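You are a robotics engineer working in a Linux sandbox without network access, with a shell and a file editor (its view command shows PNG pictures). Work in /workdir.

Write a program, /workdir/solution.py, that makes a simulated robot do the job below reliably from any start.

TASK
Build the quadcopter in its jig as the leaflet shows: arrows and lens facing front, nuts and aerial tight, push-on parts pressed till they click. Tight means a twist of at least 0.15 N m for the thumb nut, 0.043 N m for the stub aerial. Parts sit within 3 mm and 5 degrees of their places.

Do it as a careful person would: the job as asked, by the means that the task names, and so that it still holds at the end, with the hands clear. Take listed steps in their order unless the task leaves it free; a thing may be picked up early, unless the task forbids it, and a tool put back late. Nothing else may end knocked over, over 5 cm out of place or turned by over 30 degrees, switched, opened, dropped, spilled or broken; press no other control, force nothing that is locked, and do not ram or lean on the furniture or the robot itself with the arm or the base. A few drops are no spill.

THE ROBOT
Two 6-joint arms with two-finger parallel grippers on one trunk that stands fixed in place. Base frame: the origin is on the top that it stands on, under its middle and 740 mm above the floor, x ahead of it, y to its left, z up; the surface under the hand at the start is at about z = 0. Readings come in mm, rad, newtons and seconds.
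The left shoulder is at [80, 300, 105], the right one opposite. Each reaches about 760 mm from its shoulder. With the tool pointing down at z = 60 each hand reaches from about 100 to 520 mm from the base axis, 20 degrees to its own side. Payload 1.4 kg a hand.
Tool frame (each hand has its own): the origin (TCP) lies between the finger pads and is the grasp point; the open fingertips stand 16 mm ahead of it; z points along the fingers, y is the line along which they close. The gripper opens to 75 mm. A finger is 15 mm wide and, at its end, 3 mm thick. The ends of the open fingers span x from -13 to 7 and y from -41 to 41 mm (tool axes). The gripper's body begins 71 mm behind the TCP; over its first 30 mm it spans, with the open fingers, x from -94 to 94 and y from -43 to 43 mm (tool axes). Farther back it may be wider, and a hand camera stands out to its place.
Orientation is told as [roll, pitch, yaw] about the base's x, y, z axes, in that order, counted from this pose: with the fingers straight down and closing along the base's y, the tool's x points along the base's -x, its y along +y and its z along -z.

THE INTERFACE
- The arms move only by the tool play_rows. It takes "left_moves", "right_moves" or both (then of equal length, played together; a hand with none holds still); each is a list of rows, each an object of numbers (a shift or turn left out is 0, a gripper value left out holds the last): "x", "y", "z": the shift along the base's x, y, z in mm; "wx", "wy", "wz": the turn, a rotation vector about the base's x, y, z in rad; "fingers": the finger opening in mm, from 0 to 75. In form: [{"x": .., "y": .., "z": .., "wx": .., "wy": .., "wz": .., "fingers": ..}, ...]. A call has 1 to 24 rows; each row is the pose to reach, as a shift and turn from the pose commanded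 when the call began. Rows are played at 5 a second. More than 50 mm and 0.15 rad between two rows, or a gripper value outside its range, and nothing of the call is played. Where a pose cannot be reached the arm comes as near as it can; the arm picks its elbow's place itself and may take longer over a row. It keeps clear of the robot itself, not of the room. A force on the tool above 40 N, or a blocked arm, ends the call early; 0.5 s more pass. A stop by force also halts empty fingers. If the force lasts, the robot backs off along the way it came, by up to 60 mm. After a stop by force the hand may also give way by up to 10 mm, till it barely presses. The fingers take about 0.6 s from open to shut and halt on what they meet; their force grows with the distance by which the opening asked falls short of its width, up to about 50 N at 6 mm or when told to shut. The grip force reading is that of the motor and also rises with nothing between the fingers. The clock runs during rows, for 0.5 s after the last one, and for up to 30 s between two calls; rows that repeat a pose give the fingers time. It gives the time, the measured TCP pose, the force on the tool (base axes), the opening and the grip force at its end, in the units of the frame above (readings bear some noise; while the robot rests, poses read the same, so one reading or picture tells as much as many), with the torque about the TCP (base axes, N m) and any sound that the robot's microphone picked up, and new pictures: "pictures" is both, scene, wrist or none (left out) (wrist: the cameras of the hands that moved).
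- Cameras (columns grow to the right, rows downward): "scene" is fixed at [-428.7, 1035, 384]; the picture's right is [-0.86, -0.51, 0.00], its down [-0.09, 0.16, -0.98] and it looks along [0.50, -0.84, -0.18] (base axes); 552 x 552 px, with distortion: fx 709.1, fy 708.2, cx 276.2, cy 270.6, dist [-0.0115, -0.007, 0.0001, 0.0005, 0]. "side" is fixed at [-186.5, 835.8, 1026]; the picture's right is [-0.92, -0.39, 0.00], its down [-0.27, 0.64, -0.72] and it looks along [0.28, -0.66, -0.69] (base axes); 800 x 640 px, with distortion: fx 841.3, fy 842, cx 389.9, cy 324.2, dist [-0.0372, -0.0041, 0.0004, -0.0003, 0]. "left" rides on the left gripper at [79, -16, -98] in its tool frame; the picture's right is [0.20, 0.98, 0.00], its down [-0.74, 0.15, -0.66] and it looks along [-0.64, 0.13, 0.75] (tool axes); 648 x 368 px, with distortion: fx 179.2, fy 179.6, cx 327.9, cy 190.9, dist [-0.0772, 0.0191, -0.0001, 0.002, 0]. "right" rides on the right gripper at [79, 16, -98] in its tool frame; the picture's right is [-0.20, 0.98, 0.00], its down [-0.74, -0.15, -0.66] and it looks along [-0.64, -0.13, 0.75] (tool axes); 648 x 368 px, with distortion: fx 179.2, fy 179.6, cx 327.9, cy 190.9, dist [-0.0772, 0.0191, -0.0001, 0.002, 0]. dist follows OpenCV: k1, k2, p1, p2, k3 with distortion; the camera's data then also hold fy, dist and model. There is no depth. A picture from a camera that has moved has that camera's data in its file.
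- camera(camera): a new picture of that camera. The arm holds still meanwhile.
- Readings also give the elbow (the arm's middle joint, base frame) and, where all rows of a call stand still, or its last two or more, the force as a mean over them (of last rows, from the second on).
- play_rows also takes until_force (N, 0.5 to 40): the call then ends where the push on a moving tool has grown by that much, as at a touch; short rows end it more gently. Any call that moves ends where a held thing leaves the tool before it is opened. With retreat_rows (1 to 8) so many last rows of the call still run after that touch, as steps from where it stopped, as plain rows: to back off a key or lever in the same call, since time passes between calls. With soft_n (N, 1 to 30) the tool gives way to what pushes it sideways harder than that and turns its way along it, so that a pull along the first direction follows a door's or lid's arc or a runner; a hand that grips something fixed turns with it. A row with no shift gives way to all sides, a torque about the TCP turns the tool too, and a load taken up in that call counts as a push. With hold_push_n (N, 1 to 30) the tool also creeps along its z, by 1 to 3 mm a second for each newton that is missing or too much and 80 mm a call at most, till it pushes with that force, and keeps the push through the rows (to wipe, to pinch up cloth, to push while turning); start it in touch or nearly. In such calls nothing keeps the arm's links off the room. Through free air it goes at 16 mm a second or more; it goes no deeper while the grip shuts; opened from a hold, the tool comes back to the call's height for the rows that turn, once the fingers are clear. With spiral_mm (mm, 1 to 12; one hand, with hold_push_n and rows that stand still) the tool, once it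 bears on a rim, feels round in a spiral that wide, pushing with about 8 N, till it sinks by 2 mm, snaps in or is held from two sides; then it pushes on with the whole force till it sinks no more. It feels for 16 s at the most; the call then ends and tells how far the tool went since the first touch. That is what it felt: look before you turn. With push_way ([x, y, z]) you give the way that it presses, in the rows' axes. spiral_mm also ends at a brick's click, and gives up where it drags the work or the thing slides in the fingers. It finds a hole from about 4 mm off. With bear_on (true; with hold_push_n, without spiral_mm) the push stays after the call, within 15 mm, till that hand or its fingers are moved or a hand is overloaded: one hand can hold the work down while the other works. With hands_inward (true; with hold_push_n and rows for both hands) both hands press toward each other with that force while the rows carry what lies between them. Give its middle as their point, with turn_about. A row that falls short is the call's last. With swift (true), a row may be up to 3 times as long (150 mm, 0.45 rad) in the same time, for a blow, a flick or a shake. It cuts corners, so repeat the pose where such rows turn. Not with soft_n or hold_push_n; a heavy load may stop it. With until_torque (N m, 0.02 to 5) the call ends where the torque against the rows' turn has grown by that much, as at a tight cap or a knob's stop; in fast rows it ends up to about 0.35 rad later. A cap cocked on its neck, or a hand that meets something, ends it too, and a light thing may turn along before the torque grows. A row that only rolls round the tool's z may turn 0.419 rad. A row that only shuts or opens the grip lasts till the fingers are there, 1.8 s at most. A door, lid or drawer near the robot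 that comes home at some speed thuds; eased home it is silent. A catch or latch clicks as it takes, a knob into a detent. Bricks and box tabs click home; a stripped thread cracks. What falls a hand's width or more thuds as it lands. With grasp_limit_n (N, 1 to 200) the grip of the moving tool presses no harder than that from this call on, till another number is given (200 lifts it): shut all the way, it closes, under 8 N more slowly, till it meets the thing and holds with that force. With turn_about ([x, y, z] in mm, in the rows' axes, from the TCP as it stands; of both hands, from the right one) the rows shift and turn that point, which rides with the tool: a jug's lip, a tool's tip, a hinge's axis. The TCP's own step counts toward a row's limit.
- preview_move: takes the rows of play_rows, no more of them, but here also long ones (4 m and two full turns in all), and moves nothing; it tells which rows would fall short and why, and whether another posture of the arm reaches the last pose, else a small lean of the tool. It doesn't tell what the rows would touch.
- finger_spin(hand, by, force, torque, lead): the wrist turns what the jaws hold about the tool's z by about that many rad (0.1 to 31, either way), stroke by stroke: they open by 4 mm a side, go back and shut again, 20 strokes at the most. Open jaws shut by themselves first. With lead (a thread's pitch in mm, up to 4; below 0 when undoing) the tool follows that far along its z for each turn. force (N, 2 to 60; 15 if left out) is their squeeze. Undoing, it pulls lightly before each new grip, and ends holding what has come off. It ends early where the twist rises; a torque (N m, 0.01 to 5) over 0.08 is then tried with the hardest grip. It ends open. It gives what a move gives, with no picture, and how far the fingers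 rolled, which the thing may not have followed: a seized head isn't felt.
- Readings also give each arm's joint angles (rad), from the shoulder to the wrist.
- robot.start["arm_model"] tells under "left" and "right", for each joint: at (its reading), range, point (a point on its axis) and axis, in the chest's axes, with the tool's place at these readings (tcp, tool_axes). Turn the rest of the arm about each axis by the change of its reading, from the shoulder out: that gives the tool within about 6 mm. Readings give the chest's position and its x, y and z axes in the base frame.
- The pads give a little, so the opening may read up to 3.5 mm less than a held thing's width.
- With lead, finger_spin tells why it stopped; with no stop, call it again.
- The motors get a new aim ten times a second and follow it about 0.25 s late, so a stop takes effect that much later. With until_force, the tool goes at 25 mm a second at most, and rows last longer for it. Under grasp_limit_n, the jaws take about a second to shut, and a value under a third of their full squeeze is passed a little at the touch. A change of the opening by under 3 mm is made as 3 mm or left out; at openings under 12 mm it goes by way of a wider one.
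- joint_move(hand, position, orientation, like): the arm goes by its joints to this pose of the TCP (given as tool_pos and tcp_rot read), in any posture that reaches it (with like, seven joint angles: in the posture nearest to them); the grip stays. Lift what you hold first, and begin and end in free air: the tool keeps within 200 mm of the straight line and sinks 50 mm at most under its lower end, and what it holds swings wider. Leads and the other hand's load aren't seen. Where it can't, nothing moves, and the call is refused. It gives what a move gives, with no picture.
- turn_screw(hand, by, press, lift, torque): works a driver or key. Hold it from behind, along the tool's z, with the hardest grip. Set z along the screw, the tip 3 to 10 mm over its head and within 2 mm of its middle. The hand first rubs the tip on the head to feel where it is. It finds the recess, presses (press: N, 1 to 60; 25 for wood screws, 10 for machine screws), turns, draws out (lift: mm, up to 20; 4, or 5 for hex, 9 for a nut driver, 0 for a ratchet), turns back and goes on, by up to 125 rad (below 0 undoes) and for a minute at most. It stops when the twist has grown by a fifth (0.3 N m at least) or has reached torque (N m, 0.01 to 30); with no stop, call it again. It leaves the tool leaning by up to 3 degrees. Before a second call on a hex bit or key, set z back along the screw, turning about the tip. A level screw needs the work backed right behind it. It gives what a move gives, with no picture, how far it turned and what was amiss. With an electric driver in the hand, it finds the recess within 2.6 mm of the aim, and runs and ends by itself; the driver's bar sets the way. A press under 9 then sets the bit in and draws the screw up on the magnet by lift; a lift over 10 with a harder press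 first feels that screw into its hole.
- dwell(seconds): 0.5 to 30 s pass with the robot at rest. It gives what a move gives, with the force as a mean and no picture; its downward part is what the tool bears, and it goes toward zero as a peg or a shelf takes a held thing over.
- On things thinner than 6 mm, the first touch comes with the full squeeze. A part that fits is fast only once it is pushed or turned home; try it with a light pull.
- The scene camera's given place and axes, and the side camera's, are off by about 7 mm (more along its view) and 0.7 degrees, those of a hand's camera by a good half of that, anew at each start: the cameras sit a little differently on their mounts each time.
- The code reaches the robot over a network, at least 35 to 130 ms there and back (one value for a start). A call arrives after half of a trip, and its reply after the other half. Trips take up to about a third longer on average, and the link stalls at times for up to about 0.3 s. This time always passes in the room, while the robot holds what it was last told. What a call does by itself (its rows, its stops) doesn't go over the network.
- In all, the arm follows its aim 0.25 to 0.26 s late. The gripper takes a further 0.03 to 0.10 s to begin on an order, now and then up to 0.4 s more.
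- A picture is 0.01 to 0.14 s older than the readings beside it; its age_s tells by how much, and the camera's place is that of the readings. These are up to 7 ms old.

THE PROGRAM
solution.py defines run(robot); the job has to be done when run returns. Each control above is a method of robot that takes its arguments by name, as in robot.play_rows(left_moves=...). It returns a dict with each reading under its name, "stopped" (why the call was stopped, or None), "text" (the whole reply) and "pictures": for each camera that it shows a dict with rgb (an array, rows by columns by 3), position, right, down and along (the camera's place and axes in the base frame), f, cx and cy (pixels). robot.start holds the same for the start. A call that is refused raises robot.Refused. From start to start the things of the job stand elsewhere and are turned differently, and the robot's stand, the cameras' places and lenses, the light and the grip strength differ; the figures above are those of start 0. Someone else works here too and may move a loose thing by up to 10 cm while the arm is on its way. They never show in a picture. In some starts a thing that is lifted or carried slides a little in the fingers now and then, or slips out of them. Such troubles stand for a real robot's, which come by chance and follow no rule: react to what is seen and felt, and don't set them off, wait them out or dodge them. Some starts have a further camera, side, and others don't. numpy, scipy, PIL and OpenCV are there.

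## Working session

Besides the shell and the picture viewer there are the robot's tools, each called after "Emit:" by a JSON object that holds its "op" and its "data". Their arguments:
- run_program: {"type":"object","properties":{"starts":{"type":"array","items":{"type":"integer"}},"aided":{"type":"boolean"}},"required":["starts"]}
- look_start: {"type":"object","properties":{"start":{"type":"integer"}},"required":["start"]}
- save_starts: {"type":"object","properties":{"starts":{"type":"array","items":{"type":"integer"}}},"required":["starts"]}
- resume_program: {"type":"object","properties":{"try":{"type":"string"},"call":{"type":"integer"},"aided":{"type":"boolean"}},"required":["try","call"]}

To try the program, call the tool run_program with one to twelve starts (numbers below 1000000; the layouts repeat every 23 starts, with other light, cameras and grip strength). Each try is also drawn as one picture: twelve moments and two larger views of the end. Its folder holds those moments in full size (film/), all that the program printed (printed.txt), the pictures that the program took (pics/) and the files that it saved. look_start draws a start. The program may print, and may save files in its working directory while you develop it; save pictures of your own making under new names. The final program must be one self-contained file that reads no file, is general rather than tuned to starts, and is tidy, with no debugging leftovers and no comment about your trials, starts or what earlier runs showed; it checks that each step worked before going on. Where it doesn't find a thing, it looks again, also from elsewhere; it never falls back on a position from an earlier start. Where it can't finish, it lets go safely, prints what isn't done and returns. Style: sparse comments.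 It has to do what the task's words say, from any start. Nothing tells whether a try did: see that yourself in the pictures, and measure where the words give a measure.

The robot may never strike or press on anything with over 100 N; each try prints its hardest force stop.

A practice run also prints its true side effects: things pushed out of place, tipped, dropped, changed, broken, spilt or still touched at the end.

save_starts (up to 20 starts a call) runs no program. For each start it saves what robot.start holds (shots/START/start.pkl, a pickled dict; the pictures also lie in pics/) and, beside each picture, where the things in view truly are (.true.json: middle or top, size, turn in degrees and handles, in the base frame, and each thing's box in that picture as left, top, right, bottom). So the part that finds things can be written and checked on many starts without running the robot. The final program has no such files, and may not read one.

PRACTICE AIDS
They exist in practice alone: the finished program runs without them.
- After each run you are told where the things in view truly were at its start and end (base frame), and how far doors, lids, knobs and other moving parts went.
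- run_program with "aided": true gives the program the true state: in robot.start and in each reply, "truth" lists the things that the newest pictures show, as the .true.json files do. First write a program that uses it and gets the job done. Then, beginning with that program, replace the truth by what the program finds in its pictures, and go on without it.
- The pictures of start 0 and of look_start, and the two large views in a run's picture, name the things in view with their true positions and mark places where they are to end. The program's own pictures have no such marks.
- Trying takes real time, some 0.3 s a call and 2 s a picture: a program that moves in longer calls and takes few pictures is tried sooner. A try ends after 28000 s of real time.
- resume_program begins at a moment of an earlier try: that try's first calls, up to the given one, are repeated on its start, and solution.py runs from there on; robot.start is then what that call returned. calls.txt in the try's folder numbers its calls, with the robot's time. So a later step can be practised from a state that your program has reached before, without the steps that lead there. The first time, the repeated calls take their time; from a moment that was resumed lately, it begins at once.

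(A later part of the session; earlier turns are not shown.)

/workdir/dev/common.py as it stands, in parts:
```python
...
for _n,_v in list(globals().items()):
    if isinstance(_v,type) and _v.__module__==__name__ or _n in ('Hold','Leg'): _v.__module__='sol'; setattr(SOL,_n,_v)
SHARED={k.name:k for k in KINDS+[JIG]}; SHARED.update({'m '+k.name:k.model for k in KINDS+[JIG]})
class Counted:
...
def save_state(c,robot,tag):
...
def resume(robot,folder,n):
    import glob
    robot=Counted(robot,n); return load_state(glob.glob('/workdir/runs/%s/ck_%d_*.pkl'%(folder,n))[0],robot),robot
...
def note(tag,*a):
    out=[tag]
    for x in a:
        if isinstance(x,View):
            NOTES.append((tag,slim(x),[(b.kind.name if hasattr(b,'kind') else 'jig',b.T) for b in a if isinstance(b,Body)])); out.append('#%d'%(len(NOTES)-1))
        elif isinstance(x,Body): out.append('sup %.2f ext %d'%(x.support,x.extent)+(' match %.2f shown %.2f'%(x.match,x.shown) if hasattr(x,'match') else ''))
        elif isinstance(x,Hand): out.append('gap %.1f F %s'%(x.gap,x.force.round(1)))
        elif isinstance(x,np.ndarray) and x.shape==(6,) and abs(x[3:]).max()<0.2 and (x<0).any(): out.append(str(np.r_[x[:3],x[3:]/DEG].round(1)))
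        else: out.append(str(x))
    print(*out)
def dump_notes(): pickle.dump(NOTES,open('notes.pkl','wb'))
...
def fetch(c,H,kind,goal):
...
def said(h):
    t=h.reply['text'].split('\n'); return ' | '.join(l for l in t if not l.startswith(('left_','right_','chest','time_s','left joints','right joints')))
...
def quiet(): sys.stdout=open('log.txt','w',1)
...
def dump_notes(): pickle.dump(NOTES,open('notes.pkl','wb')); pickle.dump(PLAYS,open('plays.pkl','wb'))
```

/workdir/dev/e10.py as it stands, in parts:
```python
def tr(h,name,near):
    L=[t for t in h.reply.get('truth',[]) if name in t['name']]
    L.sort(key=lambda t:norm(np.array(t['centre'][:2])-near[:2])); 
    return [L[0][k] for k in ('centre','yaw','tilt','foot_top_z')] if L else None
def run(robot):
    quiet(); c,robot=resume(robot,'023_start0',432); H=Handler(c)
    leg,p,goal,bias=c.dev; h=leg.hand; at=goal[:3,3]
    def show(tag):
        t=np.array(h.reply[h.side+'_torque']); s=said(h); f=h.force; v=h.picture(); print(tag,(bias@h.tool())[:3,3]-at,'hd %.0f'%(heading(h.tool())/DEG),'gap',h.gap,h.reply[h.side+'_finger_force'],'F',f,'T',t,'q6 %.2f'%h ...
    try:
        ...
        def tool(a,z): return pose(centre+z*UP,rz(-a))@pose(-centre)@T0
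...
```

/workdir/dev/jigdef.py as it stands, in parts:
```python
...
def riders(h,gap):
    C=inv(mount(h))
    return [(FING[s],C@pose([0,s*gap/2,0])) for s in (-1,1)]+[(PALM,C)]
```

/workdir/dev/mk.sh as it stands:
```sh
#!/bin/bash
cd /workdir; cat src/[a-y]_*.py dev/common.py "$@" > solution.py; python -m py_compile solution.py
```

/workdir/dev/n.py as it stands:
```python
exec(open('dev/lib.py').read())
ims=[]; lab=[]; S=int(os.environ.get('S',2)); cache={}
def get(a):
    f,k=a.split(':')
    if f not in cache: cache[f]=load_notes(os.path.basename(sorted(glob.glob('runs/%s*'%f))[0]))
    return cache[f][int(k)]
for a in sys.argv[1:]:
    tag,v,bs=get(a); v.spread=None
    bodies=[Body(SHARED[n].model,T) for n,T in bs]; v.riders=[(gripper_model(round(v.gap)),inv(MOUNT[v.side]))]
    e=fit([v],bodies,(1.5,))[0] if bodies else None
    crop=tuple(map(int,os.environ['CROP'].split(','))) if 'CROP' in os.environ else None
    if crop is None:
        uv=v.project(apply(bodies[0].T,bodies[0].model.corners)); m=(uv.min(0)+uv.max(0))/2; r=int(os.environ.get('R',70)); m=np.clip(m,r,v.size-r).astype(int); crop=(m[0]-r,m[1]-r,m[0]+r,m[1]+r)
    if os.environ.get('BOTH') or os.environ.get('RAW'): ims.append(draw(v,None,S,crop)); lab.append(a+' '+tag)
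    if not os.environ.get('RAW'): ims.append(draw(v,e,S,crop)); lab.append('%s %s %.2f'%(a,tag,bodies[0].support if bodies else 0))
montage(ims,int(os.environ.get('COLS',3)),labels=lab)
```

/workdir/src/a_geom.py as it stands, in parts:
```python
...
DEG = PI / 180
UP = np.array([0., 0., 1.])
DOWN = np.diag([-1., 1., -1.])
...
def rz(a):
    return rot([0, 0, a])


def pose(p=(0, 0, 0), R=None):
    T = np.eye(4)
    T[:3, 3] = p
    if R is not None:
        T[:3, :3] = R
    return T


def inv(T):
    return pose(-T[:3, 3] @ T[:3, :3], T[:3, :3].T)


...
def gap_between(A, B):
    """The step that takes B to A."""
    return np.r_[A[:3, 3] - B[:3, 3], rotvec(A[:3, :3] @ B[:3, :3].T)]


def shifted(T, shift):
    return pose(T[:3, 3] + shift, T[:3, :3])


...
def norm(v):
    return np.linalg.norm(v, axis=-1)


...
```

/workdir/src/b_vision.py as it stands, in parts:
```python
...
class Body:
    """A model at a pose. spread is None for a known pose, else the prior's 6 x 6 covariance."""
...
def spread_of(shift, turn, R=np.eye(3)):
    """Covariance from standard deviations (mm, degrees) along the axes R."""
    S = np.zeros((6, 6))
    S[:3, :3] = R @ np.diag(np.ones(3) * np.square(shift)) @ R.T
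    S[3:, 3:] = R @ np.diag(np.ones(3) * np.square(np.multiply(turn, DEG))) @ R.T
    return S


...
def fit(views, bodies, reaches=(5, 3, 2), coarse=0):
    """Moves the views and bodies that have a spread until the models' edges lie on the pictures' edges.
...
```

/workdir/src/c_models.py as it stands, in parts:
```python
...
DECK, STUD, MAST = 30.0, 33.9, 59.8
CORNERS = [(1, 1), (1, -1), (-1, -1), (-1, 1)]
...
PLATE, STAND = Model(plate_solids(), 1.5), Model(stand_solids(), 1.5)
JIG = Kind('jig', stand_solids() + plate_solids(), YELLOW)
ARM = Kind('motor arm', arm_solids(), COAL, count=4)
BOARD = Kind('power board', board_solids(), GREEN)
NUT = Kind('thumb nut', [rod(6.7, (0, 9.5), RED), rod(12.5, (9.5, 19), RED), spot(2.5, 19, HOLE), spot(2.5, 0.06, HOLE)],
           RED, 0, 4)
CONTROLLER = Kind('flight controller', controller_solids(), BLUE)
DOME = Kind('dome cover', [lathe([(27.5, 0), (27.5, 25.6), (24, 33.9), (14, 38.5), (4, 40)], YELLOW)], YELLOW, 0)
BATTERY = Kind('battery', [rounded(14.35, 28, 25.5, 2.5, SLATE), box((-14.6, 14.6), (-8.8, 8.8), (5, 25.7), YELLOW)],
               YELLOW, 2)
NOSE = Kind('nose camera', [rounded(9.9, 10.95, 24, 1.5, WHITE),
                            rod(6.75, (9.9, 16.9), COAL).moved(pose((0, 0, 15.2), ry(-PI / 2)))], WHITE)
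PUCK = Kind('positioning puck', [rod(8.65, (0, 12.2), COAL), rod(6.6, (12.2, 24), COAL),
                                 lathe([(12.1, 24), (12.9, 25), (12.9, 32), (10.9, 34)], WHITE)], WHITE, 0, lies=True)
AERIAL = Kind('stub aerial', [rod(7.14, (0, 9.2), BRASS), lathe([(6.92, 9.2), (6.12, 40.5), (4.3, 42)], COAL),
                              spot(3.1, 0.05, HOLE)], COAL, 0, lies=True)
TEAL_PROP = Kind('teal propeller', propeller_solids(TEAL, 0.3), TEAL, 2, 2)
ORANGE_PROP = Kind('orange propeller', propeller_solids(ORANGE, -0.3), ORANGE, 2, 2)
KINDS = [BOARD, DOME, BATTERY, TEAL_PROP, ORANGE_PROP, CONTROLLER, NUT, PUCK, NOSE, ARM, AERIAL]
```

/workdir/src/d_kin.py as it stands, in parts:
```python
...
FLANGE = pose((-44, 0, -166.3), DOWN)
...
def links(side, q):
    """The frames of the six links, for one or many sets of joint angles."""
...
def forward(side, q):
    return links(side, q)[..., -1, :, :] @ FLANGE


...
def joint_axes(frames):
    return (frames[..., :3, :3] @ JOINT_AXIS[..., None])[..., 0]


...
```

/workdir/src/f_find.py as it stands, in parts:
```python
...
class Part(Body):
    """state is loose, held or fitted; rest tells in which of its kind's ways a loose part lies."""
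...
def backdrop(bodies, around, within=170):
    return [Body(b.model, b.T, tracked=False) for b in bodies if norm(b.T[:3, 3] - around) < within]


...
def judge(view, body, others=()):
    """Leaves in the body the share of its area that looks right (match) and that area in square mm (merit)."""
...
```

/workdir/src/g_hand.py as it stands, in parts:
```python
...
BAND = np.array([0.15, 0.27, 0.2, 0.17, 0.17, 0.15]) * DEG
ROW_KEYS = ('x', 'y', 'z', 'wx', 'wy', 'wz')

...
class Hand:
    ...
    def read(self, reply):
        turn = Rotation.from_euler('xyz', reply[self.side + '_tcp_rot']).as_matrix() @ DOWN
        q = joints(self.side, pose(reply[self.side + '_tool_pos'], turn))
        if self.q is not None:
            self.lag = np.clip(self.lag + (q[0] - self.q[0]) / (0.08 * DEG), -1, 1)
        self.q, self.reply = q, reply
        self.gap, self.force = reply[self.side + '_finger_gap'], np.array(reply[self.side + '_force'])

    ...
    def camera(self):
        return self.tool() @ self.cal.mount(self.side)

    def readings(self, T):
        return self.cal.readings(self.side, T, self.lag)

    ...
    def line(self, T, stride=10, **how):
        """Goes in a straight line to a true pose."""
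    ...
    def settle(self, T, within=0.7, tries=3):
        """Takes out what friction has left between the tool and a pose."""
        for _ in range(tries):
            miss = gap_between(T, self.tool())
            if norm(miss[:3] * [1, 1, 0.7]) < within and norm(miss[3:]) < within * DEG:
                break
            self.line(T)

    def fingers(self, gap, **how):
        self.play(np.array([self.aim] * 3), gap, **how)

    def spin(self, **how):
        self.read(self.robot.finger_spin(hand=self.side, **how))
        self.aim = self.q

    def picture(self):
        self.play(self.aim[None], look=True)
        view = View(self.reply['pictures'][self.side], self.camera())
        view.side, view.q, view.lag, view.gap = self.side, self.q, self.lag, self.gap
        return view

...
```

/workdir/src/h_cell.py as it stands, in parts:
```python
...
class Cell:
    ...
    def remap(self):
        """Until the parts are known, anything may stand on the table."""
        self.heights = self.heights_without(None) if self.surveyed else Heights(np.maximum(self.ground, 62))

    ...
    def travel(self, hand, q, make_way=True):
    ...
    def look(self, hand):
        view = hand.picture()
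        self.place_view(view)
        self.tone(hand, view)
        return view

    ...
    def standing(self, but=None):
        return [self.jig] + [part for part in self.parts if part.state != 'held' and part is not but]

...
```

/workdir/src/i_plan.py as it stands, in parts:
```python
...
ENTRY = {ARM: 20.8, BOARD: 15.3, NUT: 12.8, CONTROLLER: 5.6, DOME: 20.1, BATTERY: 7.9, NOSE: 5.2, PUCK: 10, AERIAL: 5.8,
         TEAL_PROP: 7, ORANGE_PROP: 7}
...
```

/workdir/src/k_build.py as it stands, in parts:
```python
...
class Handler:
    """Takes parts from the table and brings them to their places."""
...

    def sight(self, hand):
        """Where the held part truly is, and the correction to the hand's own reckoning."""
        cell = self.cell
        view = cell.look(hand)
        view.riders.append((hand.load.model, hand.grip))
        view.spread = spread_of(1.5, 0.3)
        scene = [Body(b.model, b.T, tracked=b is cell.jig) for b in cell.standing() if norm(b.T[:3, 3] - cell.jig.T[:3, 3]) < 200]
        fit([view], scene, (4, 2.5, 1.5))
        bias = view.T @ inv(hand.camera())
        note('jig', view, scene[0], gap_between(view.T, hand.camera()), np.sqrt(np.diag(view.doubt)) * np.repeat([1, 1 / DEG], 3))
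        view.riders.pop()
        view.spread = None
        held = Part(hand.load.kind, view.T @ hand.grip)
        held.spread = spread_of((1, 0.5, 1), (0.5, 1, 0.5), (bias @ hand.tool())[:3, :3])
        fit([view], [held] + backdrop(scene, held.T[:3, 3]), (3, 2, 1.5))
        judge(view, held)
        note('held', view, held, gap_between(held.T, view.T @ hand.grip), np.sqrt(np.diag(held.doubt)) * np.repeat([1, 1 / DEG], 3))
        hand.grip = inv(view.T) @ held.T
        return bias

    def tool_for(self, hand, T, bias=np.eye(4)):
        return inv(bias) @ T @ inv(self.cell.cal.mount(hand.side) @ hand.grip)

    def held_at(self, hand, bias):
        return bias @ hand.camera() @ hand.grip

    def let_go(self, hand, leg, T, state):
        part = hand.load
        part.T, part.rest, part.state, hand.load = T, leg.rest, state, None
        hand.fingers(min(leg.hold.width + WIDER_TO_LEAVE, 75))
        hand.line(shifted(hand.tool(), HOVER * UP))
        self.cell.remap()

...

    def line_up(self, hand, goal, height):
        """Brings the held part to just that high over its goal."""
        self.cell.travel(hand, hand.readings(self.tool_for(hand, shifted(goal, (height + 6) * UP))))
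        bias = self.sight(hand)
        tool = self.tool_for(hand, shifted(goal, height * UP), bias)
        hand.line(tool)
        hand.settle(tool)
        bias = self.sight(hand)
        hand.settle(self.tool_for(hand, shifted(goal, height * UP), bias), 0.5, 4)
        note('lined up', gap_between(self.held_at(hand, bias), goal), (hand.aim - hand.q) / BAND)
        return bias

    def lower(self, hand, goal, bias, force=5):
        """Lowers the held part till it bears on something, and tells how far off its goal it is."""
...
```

View /workdir/pics/lf8.png

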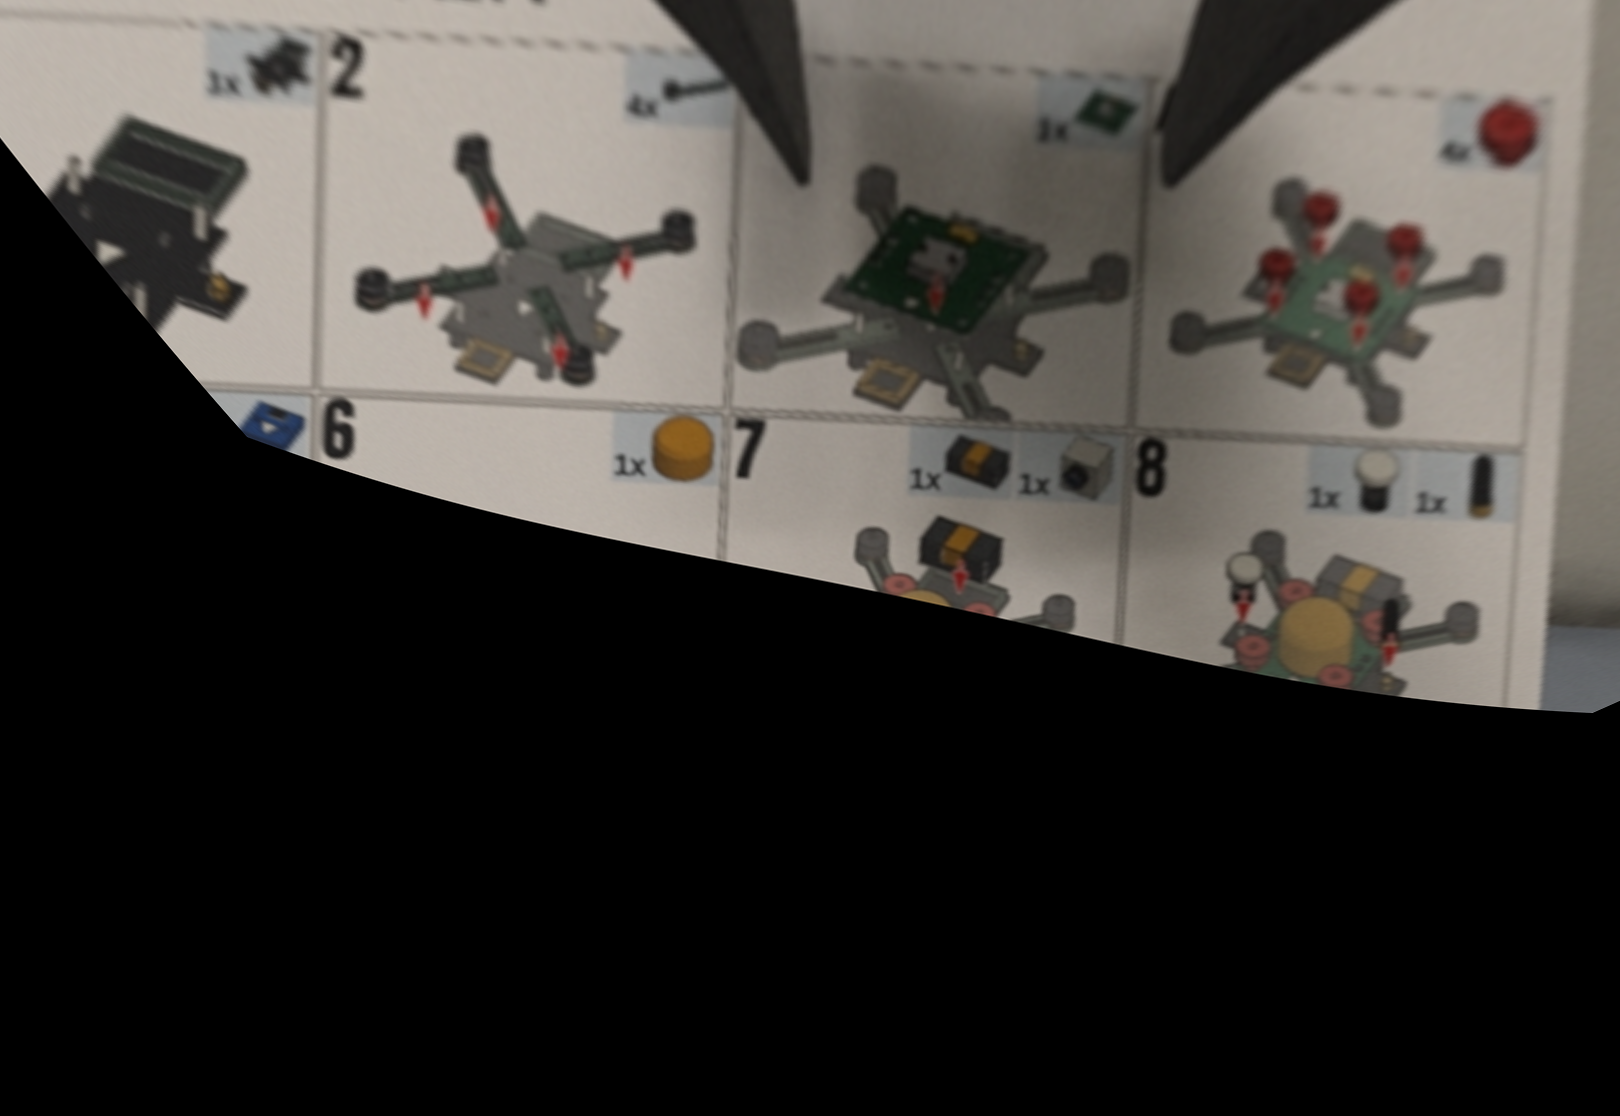

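```bash
cd /workdir; python -c "
from PIL import Image
W=Image.new('RGB',(1400,1000))
for k in range(6):
    im=Image.open('pics/lf%d.png'%(k+1)).crop((0,560,1620,1116)).resize((700,240)); W.paste(im,(700*(k%2),250*(k//2)))
W.crop((0,0,1400,750)).save('pics/b.png')"
```

```text
(no output)
```

View /workdir/pics/b.png

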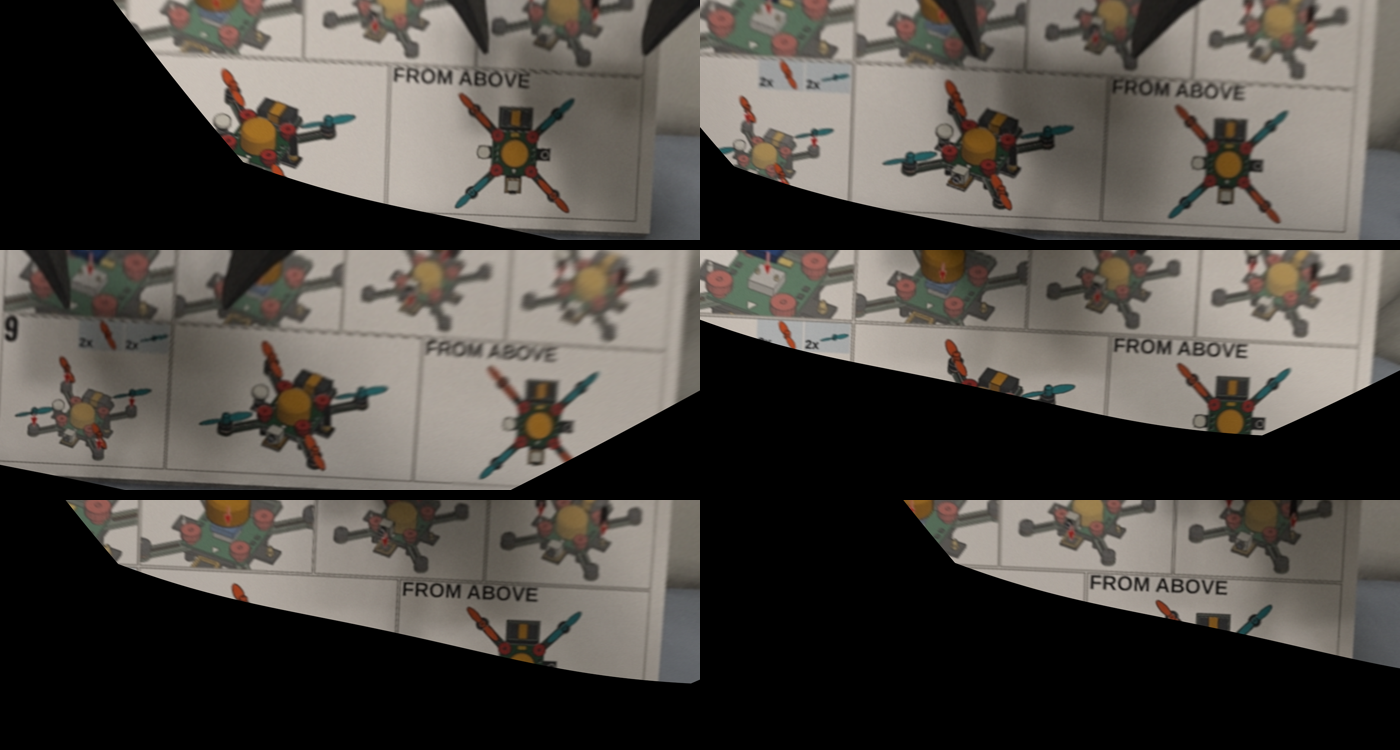

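```bash
cd /workdir; cat > src/j_goals.py <<'E'


# ---------------------------------------------------------------- the leaflet

def seat(x, y, z, turn=0.0):
    return pose((x, y, DECK + z), rz(turn))


# host is the step whose part carries this one; None stands for the base plate.
Step = collections.namedtuple('Step', 'kind seat host', defaults=[None])
ARM_SEATS = [seat(79.9 * a, 79.9 * b, 0, np.arctan2(b, a)) for a, b in CORNERS]
STEPS = ([Step(ARM, T) for T in ARM_SEATS] + [Step(BOARD, seat(0, 0, 5.3))]
         + [Step(NUT, seat(STUD * a, STUD * b, 7.8)) for a, b in CORNERS]
         + [Step(CONTROLLER, seat(0, 0, 18.5), 4), Step(DOME, seat(0, 0, 7.8), 4), Step(BATTERY, seat(68.8, 0, 0)),
            Step(NOSE, seat(-62.7, 0, 0)), Step(PUCK, seat(0, MAST, 0)), Step(AERIAL, seat(0, -MAST, 6.4))]
         + [Step(TEAL_PROP if k % 2 else ORANGE_PROP, T @ pose(20.8 * UP), k) for k, T in enumerate(ARM_SEATS)])
E
python - <<'E'
s=open('src/k_build.py').read()
old=s[s.index('    def sight(self, hand):'):s.index('    def tool_for')]
new='''    def sight(self, hand, host=None):
        """Finds the held part and its host, and gives the correction to the hand's own reckoning."""
        cell = self.cell
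        view = cell.look(hand)
        view.riders.append((hand.load.model, hand.grip))
        view.spread = spread_of(1.5, 0.3)
        play = spread_of((0.7, 0.7, 0.05), (0.05, 0.05, 1.2))
        scene = [Body(PLATE, cell.jig.T, play), Body(STAND, cell.jig.T)]
        if host:
            scene.insert(0, Body(host.model, host.T, play * (5 if host.kind is ARM else 1.5)))
        scene += backdrop(cell.standing(host)[1:], cell.jig.T[:3, 3], 200)
        fit([view], scene, (4, 2.5, 1.5))
        bias = (host or cell.jig).T @ inv(scene[0].T) @ view.T @ inv(hand.camera())
        note('jig', view, scene[0], gap_between(view.T, hand.camera()), gap_between(scene[0].T, (host or cell.jig).T))
        view.riders.pop()
        view.spread = None
        held = Part(hand.load.kind, view.T @ hand.grip)
        held.spread = spread_of((1, 0.5, 1), (0.5, 1, 0.5), hand.tool()[:3, :3])
        fit([view], [held] + backdrop(scene, held.T[:3, 3]), (3, 2, 1.5))
        judge(view, held)
        note('held', view, held, gap_between(held.T, view.T @ hand.grip))
        hand.grip = inv(view.T) @ held.T
        return bias

'''
s=s.replace(old,new).replace("def line_up(self, hand, goal, height):","def line_up(self, hand, goal, height, host):").replace("bias = self.sight(hand)","bias = self.sight(hand, host)")
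open('src/k_build.py','w').write(s)
s=open('dev/common.py').read()
s=s.replace("SHARED.update({'m '+k.name:k.model for k in KINDS+[JIG]})","SHARED.update({'m '+k.name:k.model for k in KINDS+[JIG]}); SHARED.update(plate=PLATE,stand=STAND); NAME={id(k.model):k.name for k in KINDS+[JIG]}; NAME.update({id(PLATE):'plate',id(STAND):'stand'})")
s=s.replace("(b.kind.name if hasattr(b,'kind') else 'jig',b.T)","(NAME[id(b.model)],b.T)").replace("_n in ('Hold','Leg')","_n in ('Hold','Leg','Step')")
s+='''
def tr(h,name,near):
    L=[t for t in h.reply.get('truth',[]) if name in t['name']]
    L.sort(key=lambda t:norm(np.array(t['centre'][:2])-near[:2]))
    return [L[0][k] for k in ('centre','yaw','tilt','foot_top_z')] if L else None
def jac(side,q):
    fr=links(side,q); T=fr[-1]@FLANGE; ax=joint_axes(fr)
    return np.c_[np.cross(ax,T[:3,3]-fr[:,:3,3])/1000,ax]
'''
open('dev/common.py','w').write(s)
s=open('dev/n.py').read()
s=s.replace("Body(SHARED[n].model,T)","Body(getattr(SHARED[n],'model',SHARED[n]),T)")
open('dev/n.py','w').write(s)
E
cat > dev/e11.py <<'E'
def run(robot):
    quiet(); c,robot=resume(robot,'018_start0',343); H=Handler(c)
    try:
        h=c.hands[1]; T=pose((230,-90,15.8),rz(0.5)@DOWN); h.fingers(0)
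        c.travel(h,h.readings(shifted(T,25*UP))); h.line(T); h.settle(T)
        q0=h.q; kp=np.array([80,80,80,10,10,10.]); X=[];Y=[]
        for F in [(0,0,-4),(0,0,-10),(0,0,-16),(3,0,-16),(-3,0,-16),(0,3,-16),(0,-3,-16),(0,0,-22),(0,0,-10),(0,0,-3)]:
            aim=q0+jac(h.side,q0)@np.r_[F,0,0,0]/kp
            h.play(np.array([(h.aim+aim)/2,aim,aim,aim,aim])); w=np.r_[h.reply['right_mean force'],h.reply['right_torque']]
            X.append(h.aim-h.q); Y.append(-jac(h.side,h.q)@w)
            note(str(F),gap_between(forward(h.side,h.q),forward(h.side,q0)),w,(X[-1]/DEG).round(2),Y[-1].round(2),said(h))
        X,Y=np.array(X),np.array(Y); print('kp',[np.polyfit(X[:,j],Y[:,j],1)[0].round(1) for j in range(6)])
        h.line(shifted(T,25*UP))
    except Exception: traceback.print_exc(file=sys.stdout)
    dump_notes()
E
dev/mk.sh dev/e11.py
```

```text
(no output)
```

Emit:
{"op": "resume_program", "data": {"try": "018_start0", "call": 343}}

```text
start 0: the program ran to its end; ended at 553 s after 18 calls; force stops 0; side effects: none; picture: runs/026_start0/film.png
truly, at the start (base frame, mm): motor arm middle [304.0, 113.0, 14.0], turned -177.0 degrees; motor arm middle [166.0, 13.0, 14.0], turned -161.0 degrees; motor arm middle [453.0, 48.0, 14.0], turned 169.0 degrees; motor arm middle [396.0, 188.0, 14.0], turned 98.0 degrees; power board middle [108.0, -134.0, 10.0], turned -150.0 degrees; small battery middle [489.0, 198.0, 13.0], turned 88.0 degrees; thumb nut middle [342.0, 157.0, 10.0], turned -91.0 degrees; thumb nut middle [250.0, 210.0, 10.0], turned -90.0 degrees; thumb nut middle [295.0, 269.0, 10.0], turned -129.0 degrees; thumb nut middle [238.0, 267.0, 10.0], turned -121.0 degrees; flight controller middle [548.0, -389.0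, 5.0], turned 136.0 degrees; dome cover middle [246.0, -215.0, 20.0], turned -71.0 degrees; nose camera middle [160.0, 114.0, 12.0], turned 71.0 degrees; stub aerial middle [364.0, 319.0, 7.0], turned -75.0 degrees; positioning puck middle [421.0, -238.0, 12.0], turned -117.0 degrees; teal propeller middle [472.0, -350.0, 9.0], turned -137.0 degrees
truly, at the end (base frame, mm): motor arm middle [332.0, -132.0, 44.0], turned -134.0 degrees; motor arm middle [437.0, -133.0, 44.0], turned -46.0 degrees; motor arm middle [332.0, -27.0, 44.0], turned 135.0 degrees; motor arm middle [438.0, -27.0, 44.0], turned 44.0 degrees; power board middle [384.0, -81.0, 45.0], turned -90.0 degrees; small battery middle [489.0, 198.0, 13.0], turned 88.0 degrees; thumb nut middle [342.0, 157.0, 10.0], turned -91.0 degrees; thumb nut middle [250.0, 210.0, 10.0], turned -90.0 degrees; thumb nut middle [295.0, 269.0, 10.0], turned -129.0 degrees; thumb nut middle [238.0, 267.0, 10.0], turned -121.0 degrees; flight controller middle [548.0, -389.0, 5.0], turned 136.0 degrees; dome cover middle [246.0, -215.0, 20.0], turned -71.0 degrees; nose camera middle [160.0, 114.0, 12.0], turned 71.0 degrees; stub aerial middle [364.0, 319.0, 7.0], turned -75.0 degrees; positioning puck middle [421.0, -238.0, 12.0], turned -117.0 degrees; teal propeller middle [472.0, -350.0, 9.0], turned -137.0 degrees
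```

```bash
cd /workdir; cut -c1-260 runs/026_start0/log.txt | head -70
```

```text
(0, 0, -4) [ 0.6 -0.6 -0.1 -0.1 -0.  -0.1] [ 0.7  0.8  5.3 -1.7  1.7  0.6] [ 0.11  0.69  0.55 -1.    0.37 -0.03] [-0.   1.4  1.3 -0.   6.9 -1.1] 
(0, 0, -10) [ 1.1 -1.  -0.5 -0.2 -0.1 -0.2] [-0.4  0.3 11.8 -1.7  0.   0. ] [ 0.18  1.69  1.36 -2.43  0.98 -0.06] [-0.13  2.94  2.17 -0.54  0.3  -0.03] 
(0, 0, -16) [ 1.4 -1.2 -0.8 -0.2 -0.1 -0.2] [ 0.1  1.4 16.5 -3.4  1.1  2.9] [ 0.25  2.73  2.14 -3.83  1.7  -0.04] [-0.28  4.18  3.38 -0.52  0.46 -0.02] 
(3, 0, -16) [ 2.1 -1.1 -0.8 -0.2 -0.3 -0.2] [-3.3 -0.5 15.1  0.   1.7  1.7] [-0.21  2.6   1.65 -6.6   3.58 -0.43] [-0.63  3.53  1.89 -1.29  0.66 -0.03] 
(-3, 0, -16) [-0.7 -0.2 -0.6 -0.2  0.3  0.1] [ 1.7  0.3 14.6  2.3 -8.  -1.1] [ 0.4   2.75  2.76 -1.25 -0.07  0.28] [  0.3   3.9   3.3 -10.3   4.   -0.6] 
(0, 3, -16) [ 0.   0.7 -0.6  0.   0.1 -0. ] [-0.5 -2.7 16.2 -2.3 -3.4  1.7] [ 0.32  2.55  1.69 -6.8   0.01  0.51] [ 0.33  3.88  2.26 -1.22  0.02  0.1 ] 
(0, -3, -16) [ 1.5 -1.9 -0.9 -0.4 -0.2 -0.1] [ 0.5  3.6 15.9  1.1 -0.6 -1.1] [-0.12  2.89  2.62 -0.9   3.51 -0.66] [-0.51  4.27  4.    0.04  0.68 -0.17] 
(0, 0, -22) [ 1.4 -1.2 -1.4 -0.3 -0.1 -0.1] [-1.1 -0.6 21.5 -0.6 -0.6 -1.1] [ 0.21  3.73  2.89 -5.19  2.36 -0.07] [-0.1   5.28  3.57 -1.22  0.47 -0.04] 
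(0, 0, -10) [ 1.1 -0.7 -0.5 -0.2 -0.  -0.1] [-0.   0.2  9.2 -1.7  0.   1.1] [ 0.15  1.59  1.47 -2.5   1.   -0.04] [-0.06  2.3   1.72 -0.4   0.19  0.  ] 
(0, 0, -3) [ 0.6 -0.5  0.1 -0.1  0.   0. ] [ 0.4  0.2  3.8 -1.7  0.6  0.6] [ 0.1   0.45  0.53 -0.87  0.27  0.07] [ 0.   1.   0.8 -5.2  2.3  0. ] 
kp [np.float64(83.8), np.float64(74.5), np.float64(67.7), np.float64(12.4), np.float64(10.3), np.float64(10.2)]
```

```bash
cd /workdir; python - <<'E'
s=open('src/g_hand.py').read()
s=s.replace("ROW_KEYS =","STIFFNESS = np.array([80., 80, 80, 10, 10, 10])\nROW_KEYS =")
s=s.replace('''    def fingers(self, gap''','''    def bearing(self, q, force):
        """The aim under which the tool, held up at the readings q, pushes straight down with that force."""
        frames = links(self.side, q)
        levers = np.cross(joint_axes(frames), forward(self.side, q)[..., None, :3, 3] - frames[..., :3, 3]) / 1000
        return q - force * levers[..., 2] / STIFFNESS

    def fingers(self, gap''')
s=s.replace('''    def spin(self, **how):
        self.read(self.robot.finger_spin(hand=self.side, **how))
        self.aim = self.q

''','')
open('src/g_hand.py','w').write(s)
E
cat > dev/e12.py <<'E'
def run(robot):
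    quiet(); c,robot=resume(robot,'018_start0',343); H=Handler(c)
    done=sorted([p for p in c.parts if p.state=='fitted' and p.kind is ARM],key=lambda p:0); fitted={}
    for k in range(5):
        T=c.jig.T@STEPS[k].seat; p=min([p for p in c.parts if p.state=='fitted' and p.kind is STEPS[k].kind],key=lambda p:norm(p.T[:3,3]-T[:3,3])); p.T=T; fitted[k]=p
    c.remap()
    for k in (9,10,11,12,13,15,16):
      try:
        kind,T,host=STEPS[k]; host=fitted.get(host); name=kind.name.split()[-1]
        leg,p=fetch(c,H,kind,c.jig.T@T); h=leg.hand; goal=leg.target
        bias=H.line_up(h,goal,ENTRY[kind]+2,host); c.dev=(leg,p,goal,bias,fitted); save_state(c,robot,name); print(tr(h,name,goal[:3,3]))
        H.lower(h,goal,bias,4); h.picture(); print(tr(h,name,goal[:3,3]))
        q0=h.q
        for F in (4,8,12,16,20,25,30):
            aim=h.bearing(q0,F); h.play(np.array([(h.aim+aim)/2,aim,aim,aim])); s=said(h); q0=h.q
            note(' F %d'%F,gap_between(H.held_at(h,bias),goal),h,s)
            if 'click' in s: print(h.reply.keys()); break
        h.play(np.array([h.bearing(h.q,1)]*3))
        bias=H.sight(h,host); note('seated',gap_between(H.held_at(h,bias),goal),tr(h,name,goal[:3,3]))
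        H.let_go(h,leg,goal,'fitted'); fitted[k]=p; h.picture(); print('left',tr(h,name,goal[:3,3]))
      except Exception:
        traceback.print_exc(file=sys.stdout)
        if any(h.load for h in c.hands): break
    c.dev=fitted; save_state(c,robot,'end')
    dump_notes()
E
dev/mk.sh dev/e12.py
```

```text
(no output)
```

Emit:
{"op": "resume_program", "data": {"try": "018_start0", "call": 343, "aided": true}}

```text
start 0: the program ran to its end; ended at 580 s after 38 calls; force stops 0; side effects: quad flight is still touched; picture: runs/027_start0/film.png
truly, at the start (base frame, mm): motor arm middle [304.0, 113.0, 14.0], turned -177.0 degrees; motor arm middle [166.0, 13.0, 14.0], turned -161.0 degrees; motor arm middle [453.0, 48.0, 14.0], turned 169.0 degrees; motor arm middle [396.0, 188.0, 14.0], turned 98.0 degrees; power board middle [108.0, -134.0, 10.0], turned -150.0 degrees; small battery middle [489.0, 198.0, 13.0], turned 88.0 degrees; thumb nut middle [342.0, 157.0, 10.0], turned -91.0 degrees; thumb nut middle [250.0, 210.0, 10.0], turned -90.0 degrees; thumb nut middle [295.0, 269.0, 10.0], turned -129.0 degrees; thumb nut middle [238.0, 267.0, 10.0], turned -121.0 degrees; flight controller middle [548.0, -389.0, 5.0], turned 136.0 degrees; dome cover middle [246.0, -215.0, 20.0], turned -71.0 degrees; nose camera middle [160.0, 114.0, 12.0], turned 71.0 degrees; stub aerial middle [364.0, 319.0, 7.0], turned -75.0 degrees; positioning puck middle [421.0, -238.0, 12.0], turned -117.0 degrees; teal propeller middle [472.0, -350.0, 9.0], turned -137.0 degrees
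truly, at the end (base frame, mm): motor arm middle [332.0, -133.0, 44.0], turned -135.0 degrees; motor arm middle [437.0, -133.0, 44.0], turned -46.0 degrees; motor arm middle [332.0, -27.0, 44.0], turned 135.0 degrees; motor arm middle [438.0, -27.0, 44.0], turned 44.0 degrees; power board middle [384.0, -81.0, 44.0], turned -90.0 degrees; small battery middle [489.0, 198.0, 13.0], turned 88.0 degrees; thumb nut middle [342.0, 157.0, 10.0], turned -91.0 degrees; thumb nut middle [250.0, 210.0, 10.0], turned -90.0 degrees; thumb nut middle [295.0, 269.0, 10.0], turned -129.0 degrees; thumb nut middle [238.0, 267.0, 10.0], turned -121.0 degrees; flight controller middle [384.0, -81.0, 54.0], turned -90.0 degrees; dome cover middle [246.0, -215.0, 20.0], turned -71.0 degrees; nose camera middle [160.0, 114.0, 12.0], turned 71.0 degrees; stub aerial middle [364.0, 319.0, 7.0], turned -75.0 degrees; positioning puck middle [421.0, -238.0, 12.0], turned -117.0 degrees; teal propeller middle [472.0, -350.0, 9.0], turned -137.0 degrees
```

```bash
cd /workdir; grep -v "^jig\|^held\|^hover\|^down\|^left #" runs/027_start0/log.txt | cut -c1-200 | head -120
```

```text
== flight controller [ 543.9  -388.41] right True tilt 18/18
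closed #1 sup 0.62 ext 332 match 0.45 shown 0.99 [ 0.7  0.9  0.  -0.  -0.  -0.7] gap 31.2 F [ 0.1 -0.6  0.6] [-0.3 -1.3 -0.5 -0.3  0.2 -0.2]
lined up [ 0.6 -0.4  8.  -0.  -0.1  0. ] [ 0.9  -0.91  3.62 -3.54 -0.34  2.16]
[[384.0, -82.0, 62.0], -89.0, 0, [57.0, 66.0]]
lowered [ 0.4  0.2  0.7 -0.   0.1 -0.5] gap 31.2 F [ 0.9 -0.4  5. ] False
[[384.0, -81.0, 55.0], -90.0, 0, [50.0, 60.0]]
 F 4 [ 0.1  0.3  0.5  0.1 -0.1 -0.6] gap 31.2 F [-0.1  0.3  4.9] 
 F 8 [ 0.1 -0.1 -0.1 -0.1 -0.  -0.6] gap 31.2 F [ 0.5 -0.2 10.2] 
 F 12 [ 0.6 -0.9 -0.9 -0.3 -0.1 -0.7] gap 31.2 F [-0.5  0.1 14.1] 
 F 16 [ 0.  -0.7 -2.3 -0.4 -0.1 -0.7] gap 31.2 F [-0.8  0.6 15.5] heard: snap
 F 20 [-0.4 -0.7 -2.9 -0.5 -0.1 -0.7] gap 31.2 F [ 0.4 -0.8 20.7] 
 F 25 [-1.9 -1.9 -5.5 -0.8  0.3 -0.6] gap 31.2 F [-0.6 -0.4 23.3] 
 F 30 [-2.3 -2.5 -9.2 -1.2  0.7 -0.7] gap 31.2 F [ 0.2  0.1 29.2] 
Traceback (most recent call last):
  File "solution.py", line 1820, in run
    h.play(np.array([h.bearing(h.q,1)]*3))
    ~~~~~~^^^^^^^^^^^^^^^^^^^^^^^^^^^^^^^^
  File "solution.py", line 1790, in _logged
    a0,q0=self.aim,self.q; r=_play(self,aims,fingers,look,**how); R=self.reply
                             ~~~~~^^^^^^^^^^^^^^^^^^^^^^^^^^^^^^
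  File "solution.py", line 1042, in play
    self.read(self.robot.play_rows(**{self.side + '_moves': rows}, pictures='wrist' if look else 'none', **how))
              ~~~~~~~~~~~~~~~~~~~~^^^^^^^^^^^^^^^^^^^^^^^^^^^^^^^^^^^^^^^^^^^^^^^^^^^^^^^^^^^^^^^^^^^^^^^^^^^^^
  File "solution.py", line 1722, in call
    r=getattr(s.robot,name)(**k); s.n+=1; s.last=r; return r
Refused: row 1 steps farther than a row can; nothing moved
```

```bash
cd /workdir; python - <<'E'
s=open('src/g_hand.py').read()
s=s.replace('''    def fingers(self, gap''','''    def ease(self, aim, rest=2):
        """Shifts the aim gently, and waits there for so many rows."""
        step = gap_between(forward(self.side, aim), forward(self.side, self.aim))
        n = int(max(norm(step[:3]) / 8, norm(step[3:]) / 0.05)) + 1
        return self.play(np.vstack([np.linspace(self.aim, aim, n + 1)[1:]] + [aim] * rest))

    def fingers(self, gap''')
open('src/g_hand.py','w').write(s)
s=open('dev/e12.py').read()
s=s.replace("aim=h.bearing(q0,F); h.play(np.array([(h.aim+aim)/2,aim,aim,aim]))","h.ease(h.bearing(q0,F))").replace("h.play(np.array([h.bearing(h.q,1)]*3))","h.ease(h.bearing(h.q,1))").replace("if 'click' in s: print(h.reply.keys()); break","if 'heard' in s: print([k for k in h.reply if not k.startswith(('left','right'))]); break").replace("(4,8,12,16,20,25,30)","(4,8,12,15,18,21,24)")
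open('dev/e12.py','w').write(s)
E
dev/mk.sh dev/e12.py
```

```text
(no output)
```

Emit:
{"op": "resume_program", "data": {"try": "018_start0", "call": 343, "aided": true}}

```text
start 0: the program ran to its end; ended at 1123 s after 350 calls; force stops 0; side effects: none; picture: runs/028_start0/film.png
truly, at the start (base frame, mm): motor arm middle [304.0, 113.0, 14.0], turned -177.0 degrees; motor arm middle [166.0, 13.0, 14.0], turned -161.0 degrees; motor arm middle [453.0, 48.0, 14.0], turned 169.0 degrees; motor arm middle [396.0, 188.0, 14.0], turned 98.0 degrees; power board middle [108.0, -134.0, 10.0], turned -150.0 degrees; small battery middle [489.0, 198.0, 13.0], turned 88.0 degrees; thumb nut middle [342.0, 157.0, 10.0], turned -91.0 degrees; thumb nut middle [250.0, 210.0, 10.0], turned -90.0 degrees; thumb nut middle [295.0, 269.0, 10.0], turned -129.0 degrees; thumb nut middle [238.0, 267.0, 10.0], turned -121.0 degrees; flight controller middle [548.0, -389.0, 5.0], turned 136.0 degrees; dome cover middle [246.0, -215.0, 20.0], turned -71.0 degrees; nose camera middle [160.0, 114.0, 12.0], turned 71.0 degrees; stub aerial middle [364.0, 319.0, 7.0], turned -75.0 degrees; positioning puck middle [421.0, -238.0, 12.0], turned -117.0 degrees; teal propeller middle [472.0, -350.0, 9.0], turned -137.0 degrees
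truly, at the end (base frame, mm): motor arm middle [333.0, -134.0, 44.0], turned -133.0 degrees; motor arm middle [438.0, -133.0, 44.0], turned -46.0 degrees; motor arm middle [330.0, -29.0, 44.0], turned 138.0 degrees; motor arm middle [438.0, -27.0, 44.0], turned 45.0 degrees; power board middle [384.0, -80.0, 45.0], turned -90.0 degrees; small battery middle [453.0, -76.0, 47.0], turned 90.0 degrees; thumb nut middle [342.0, 157.0, 10.0], turned -91.0 degrees; thumb nut middle [250.0, 210.0, 10.0], turned -90.0 degrees; thumb nut middle [295.0, 269.0, 10.0], turned -129.0 degrees; thumb nut middle [238.0, 267.0, 10.0], turned -121.0 degrees; dome cover middle [384.0, -80.0, 58.0], turned 43.0 degrees; nose camera middle [318.0, -80.0, 42.0], turned -89.0 degrees; stub aerial middle [364.0, 319.0, 7.0], turned -75.0 degrees; positioning puck middle [206.0, -88.0, 11.0], turned -23.0 degrees; teal propeller middle [464.0, -161.0, 60.0], turned 133.0 degrees; orange propeller middle [223.0, -412.0, 9.0], turned 155.0 degrees
```

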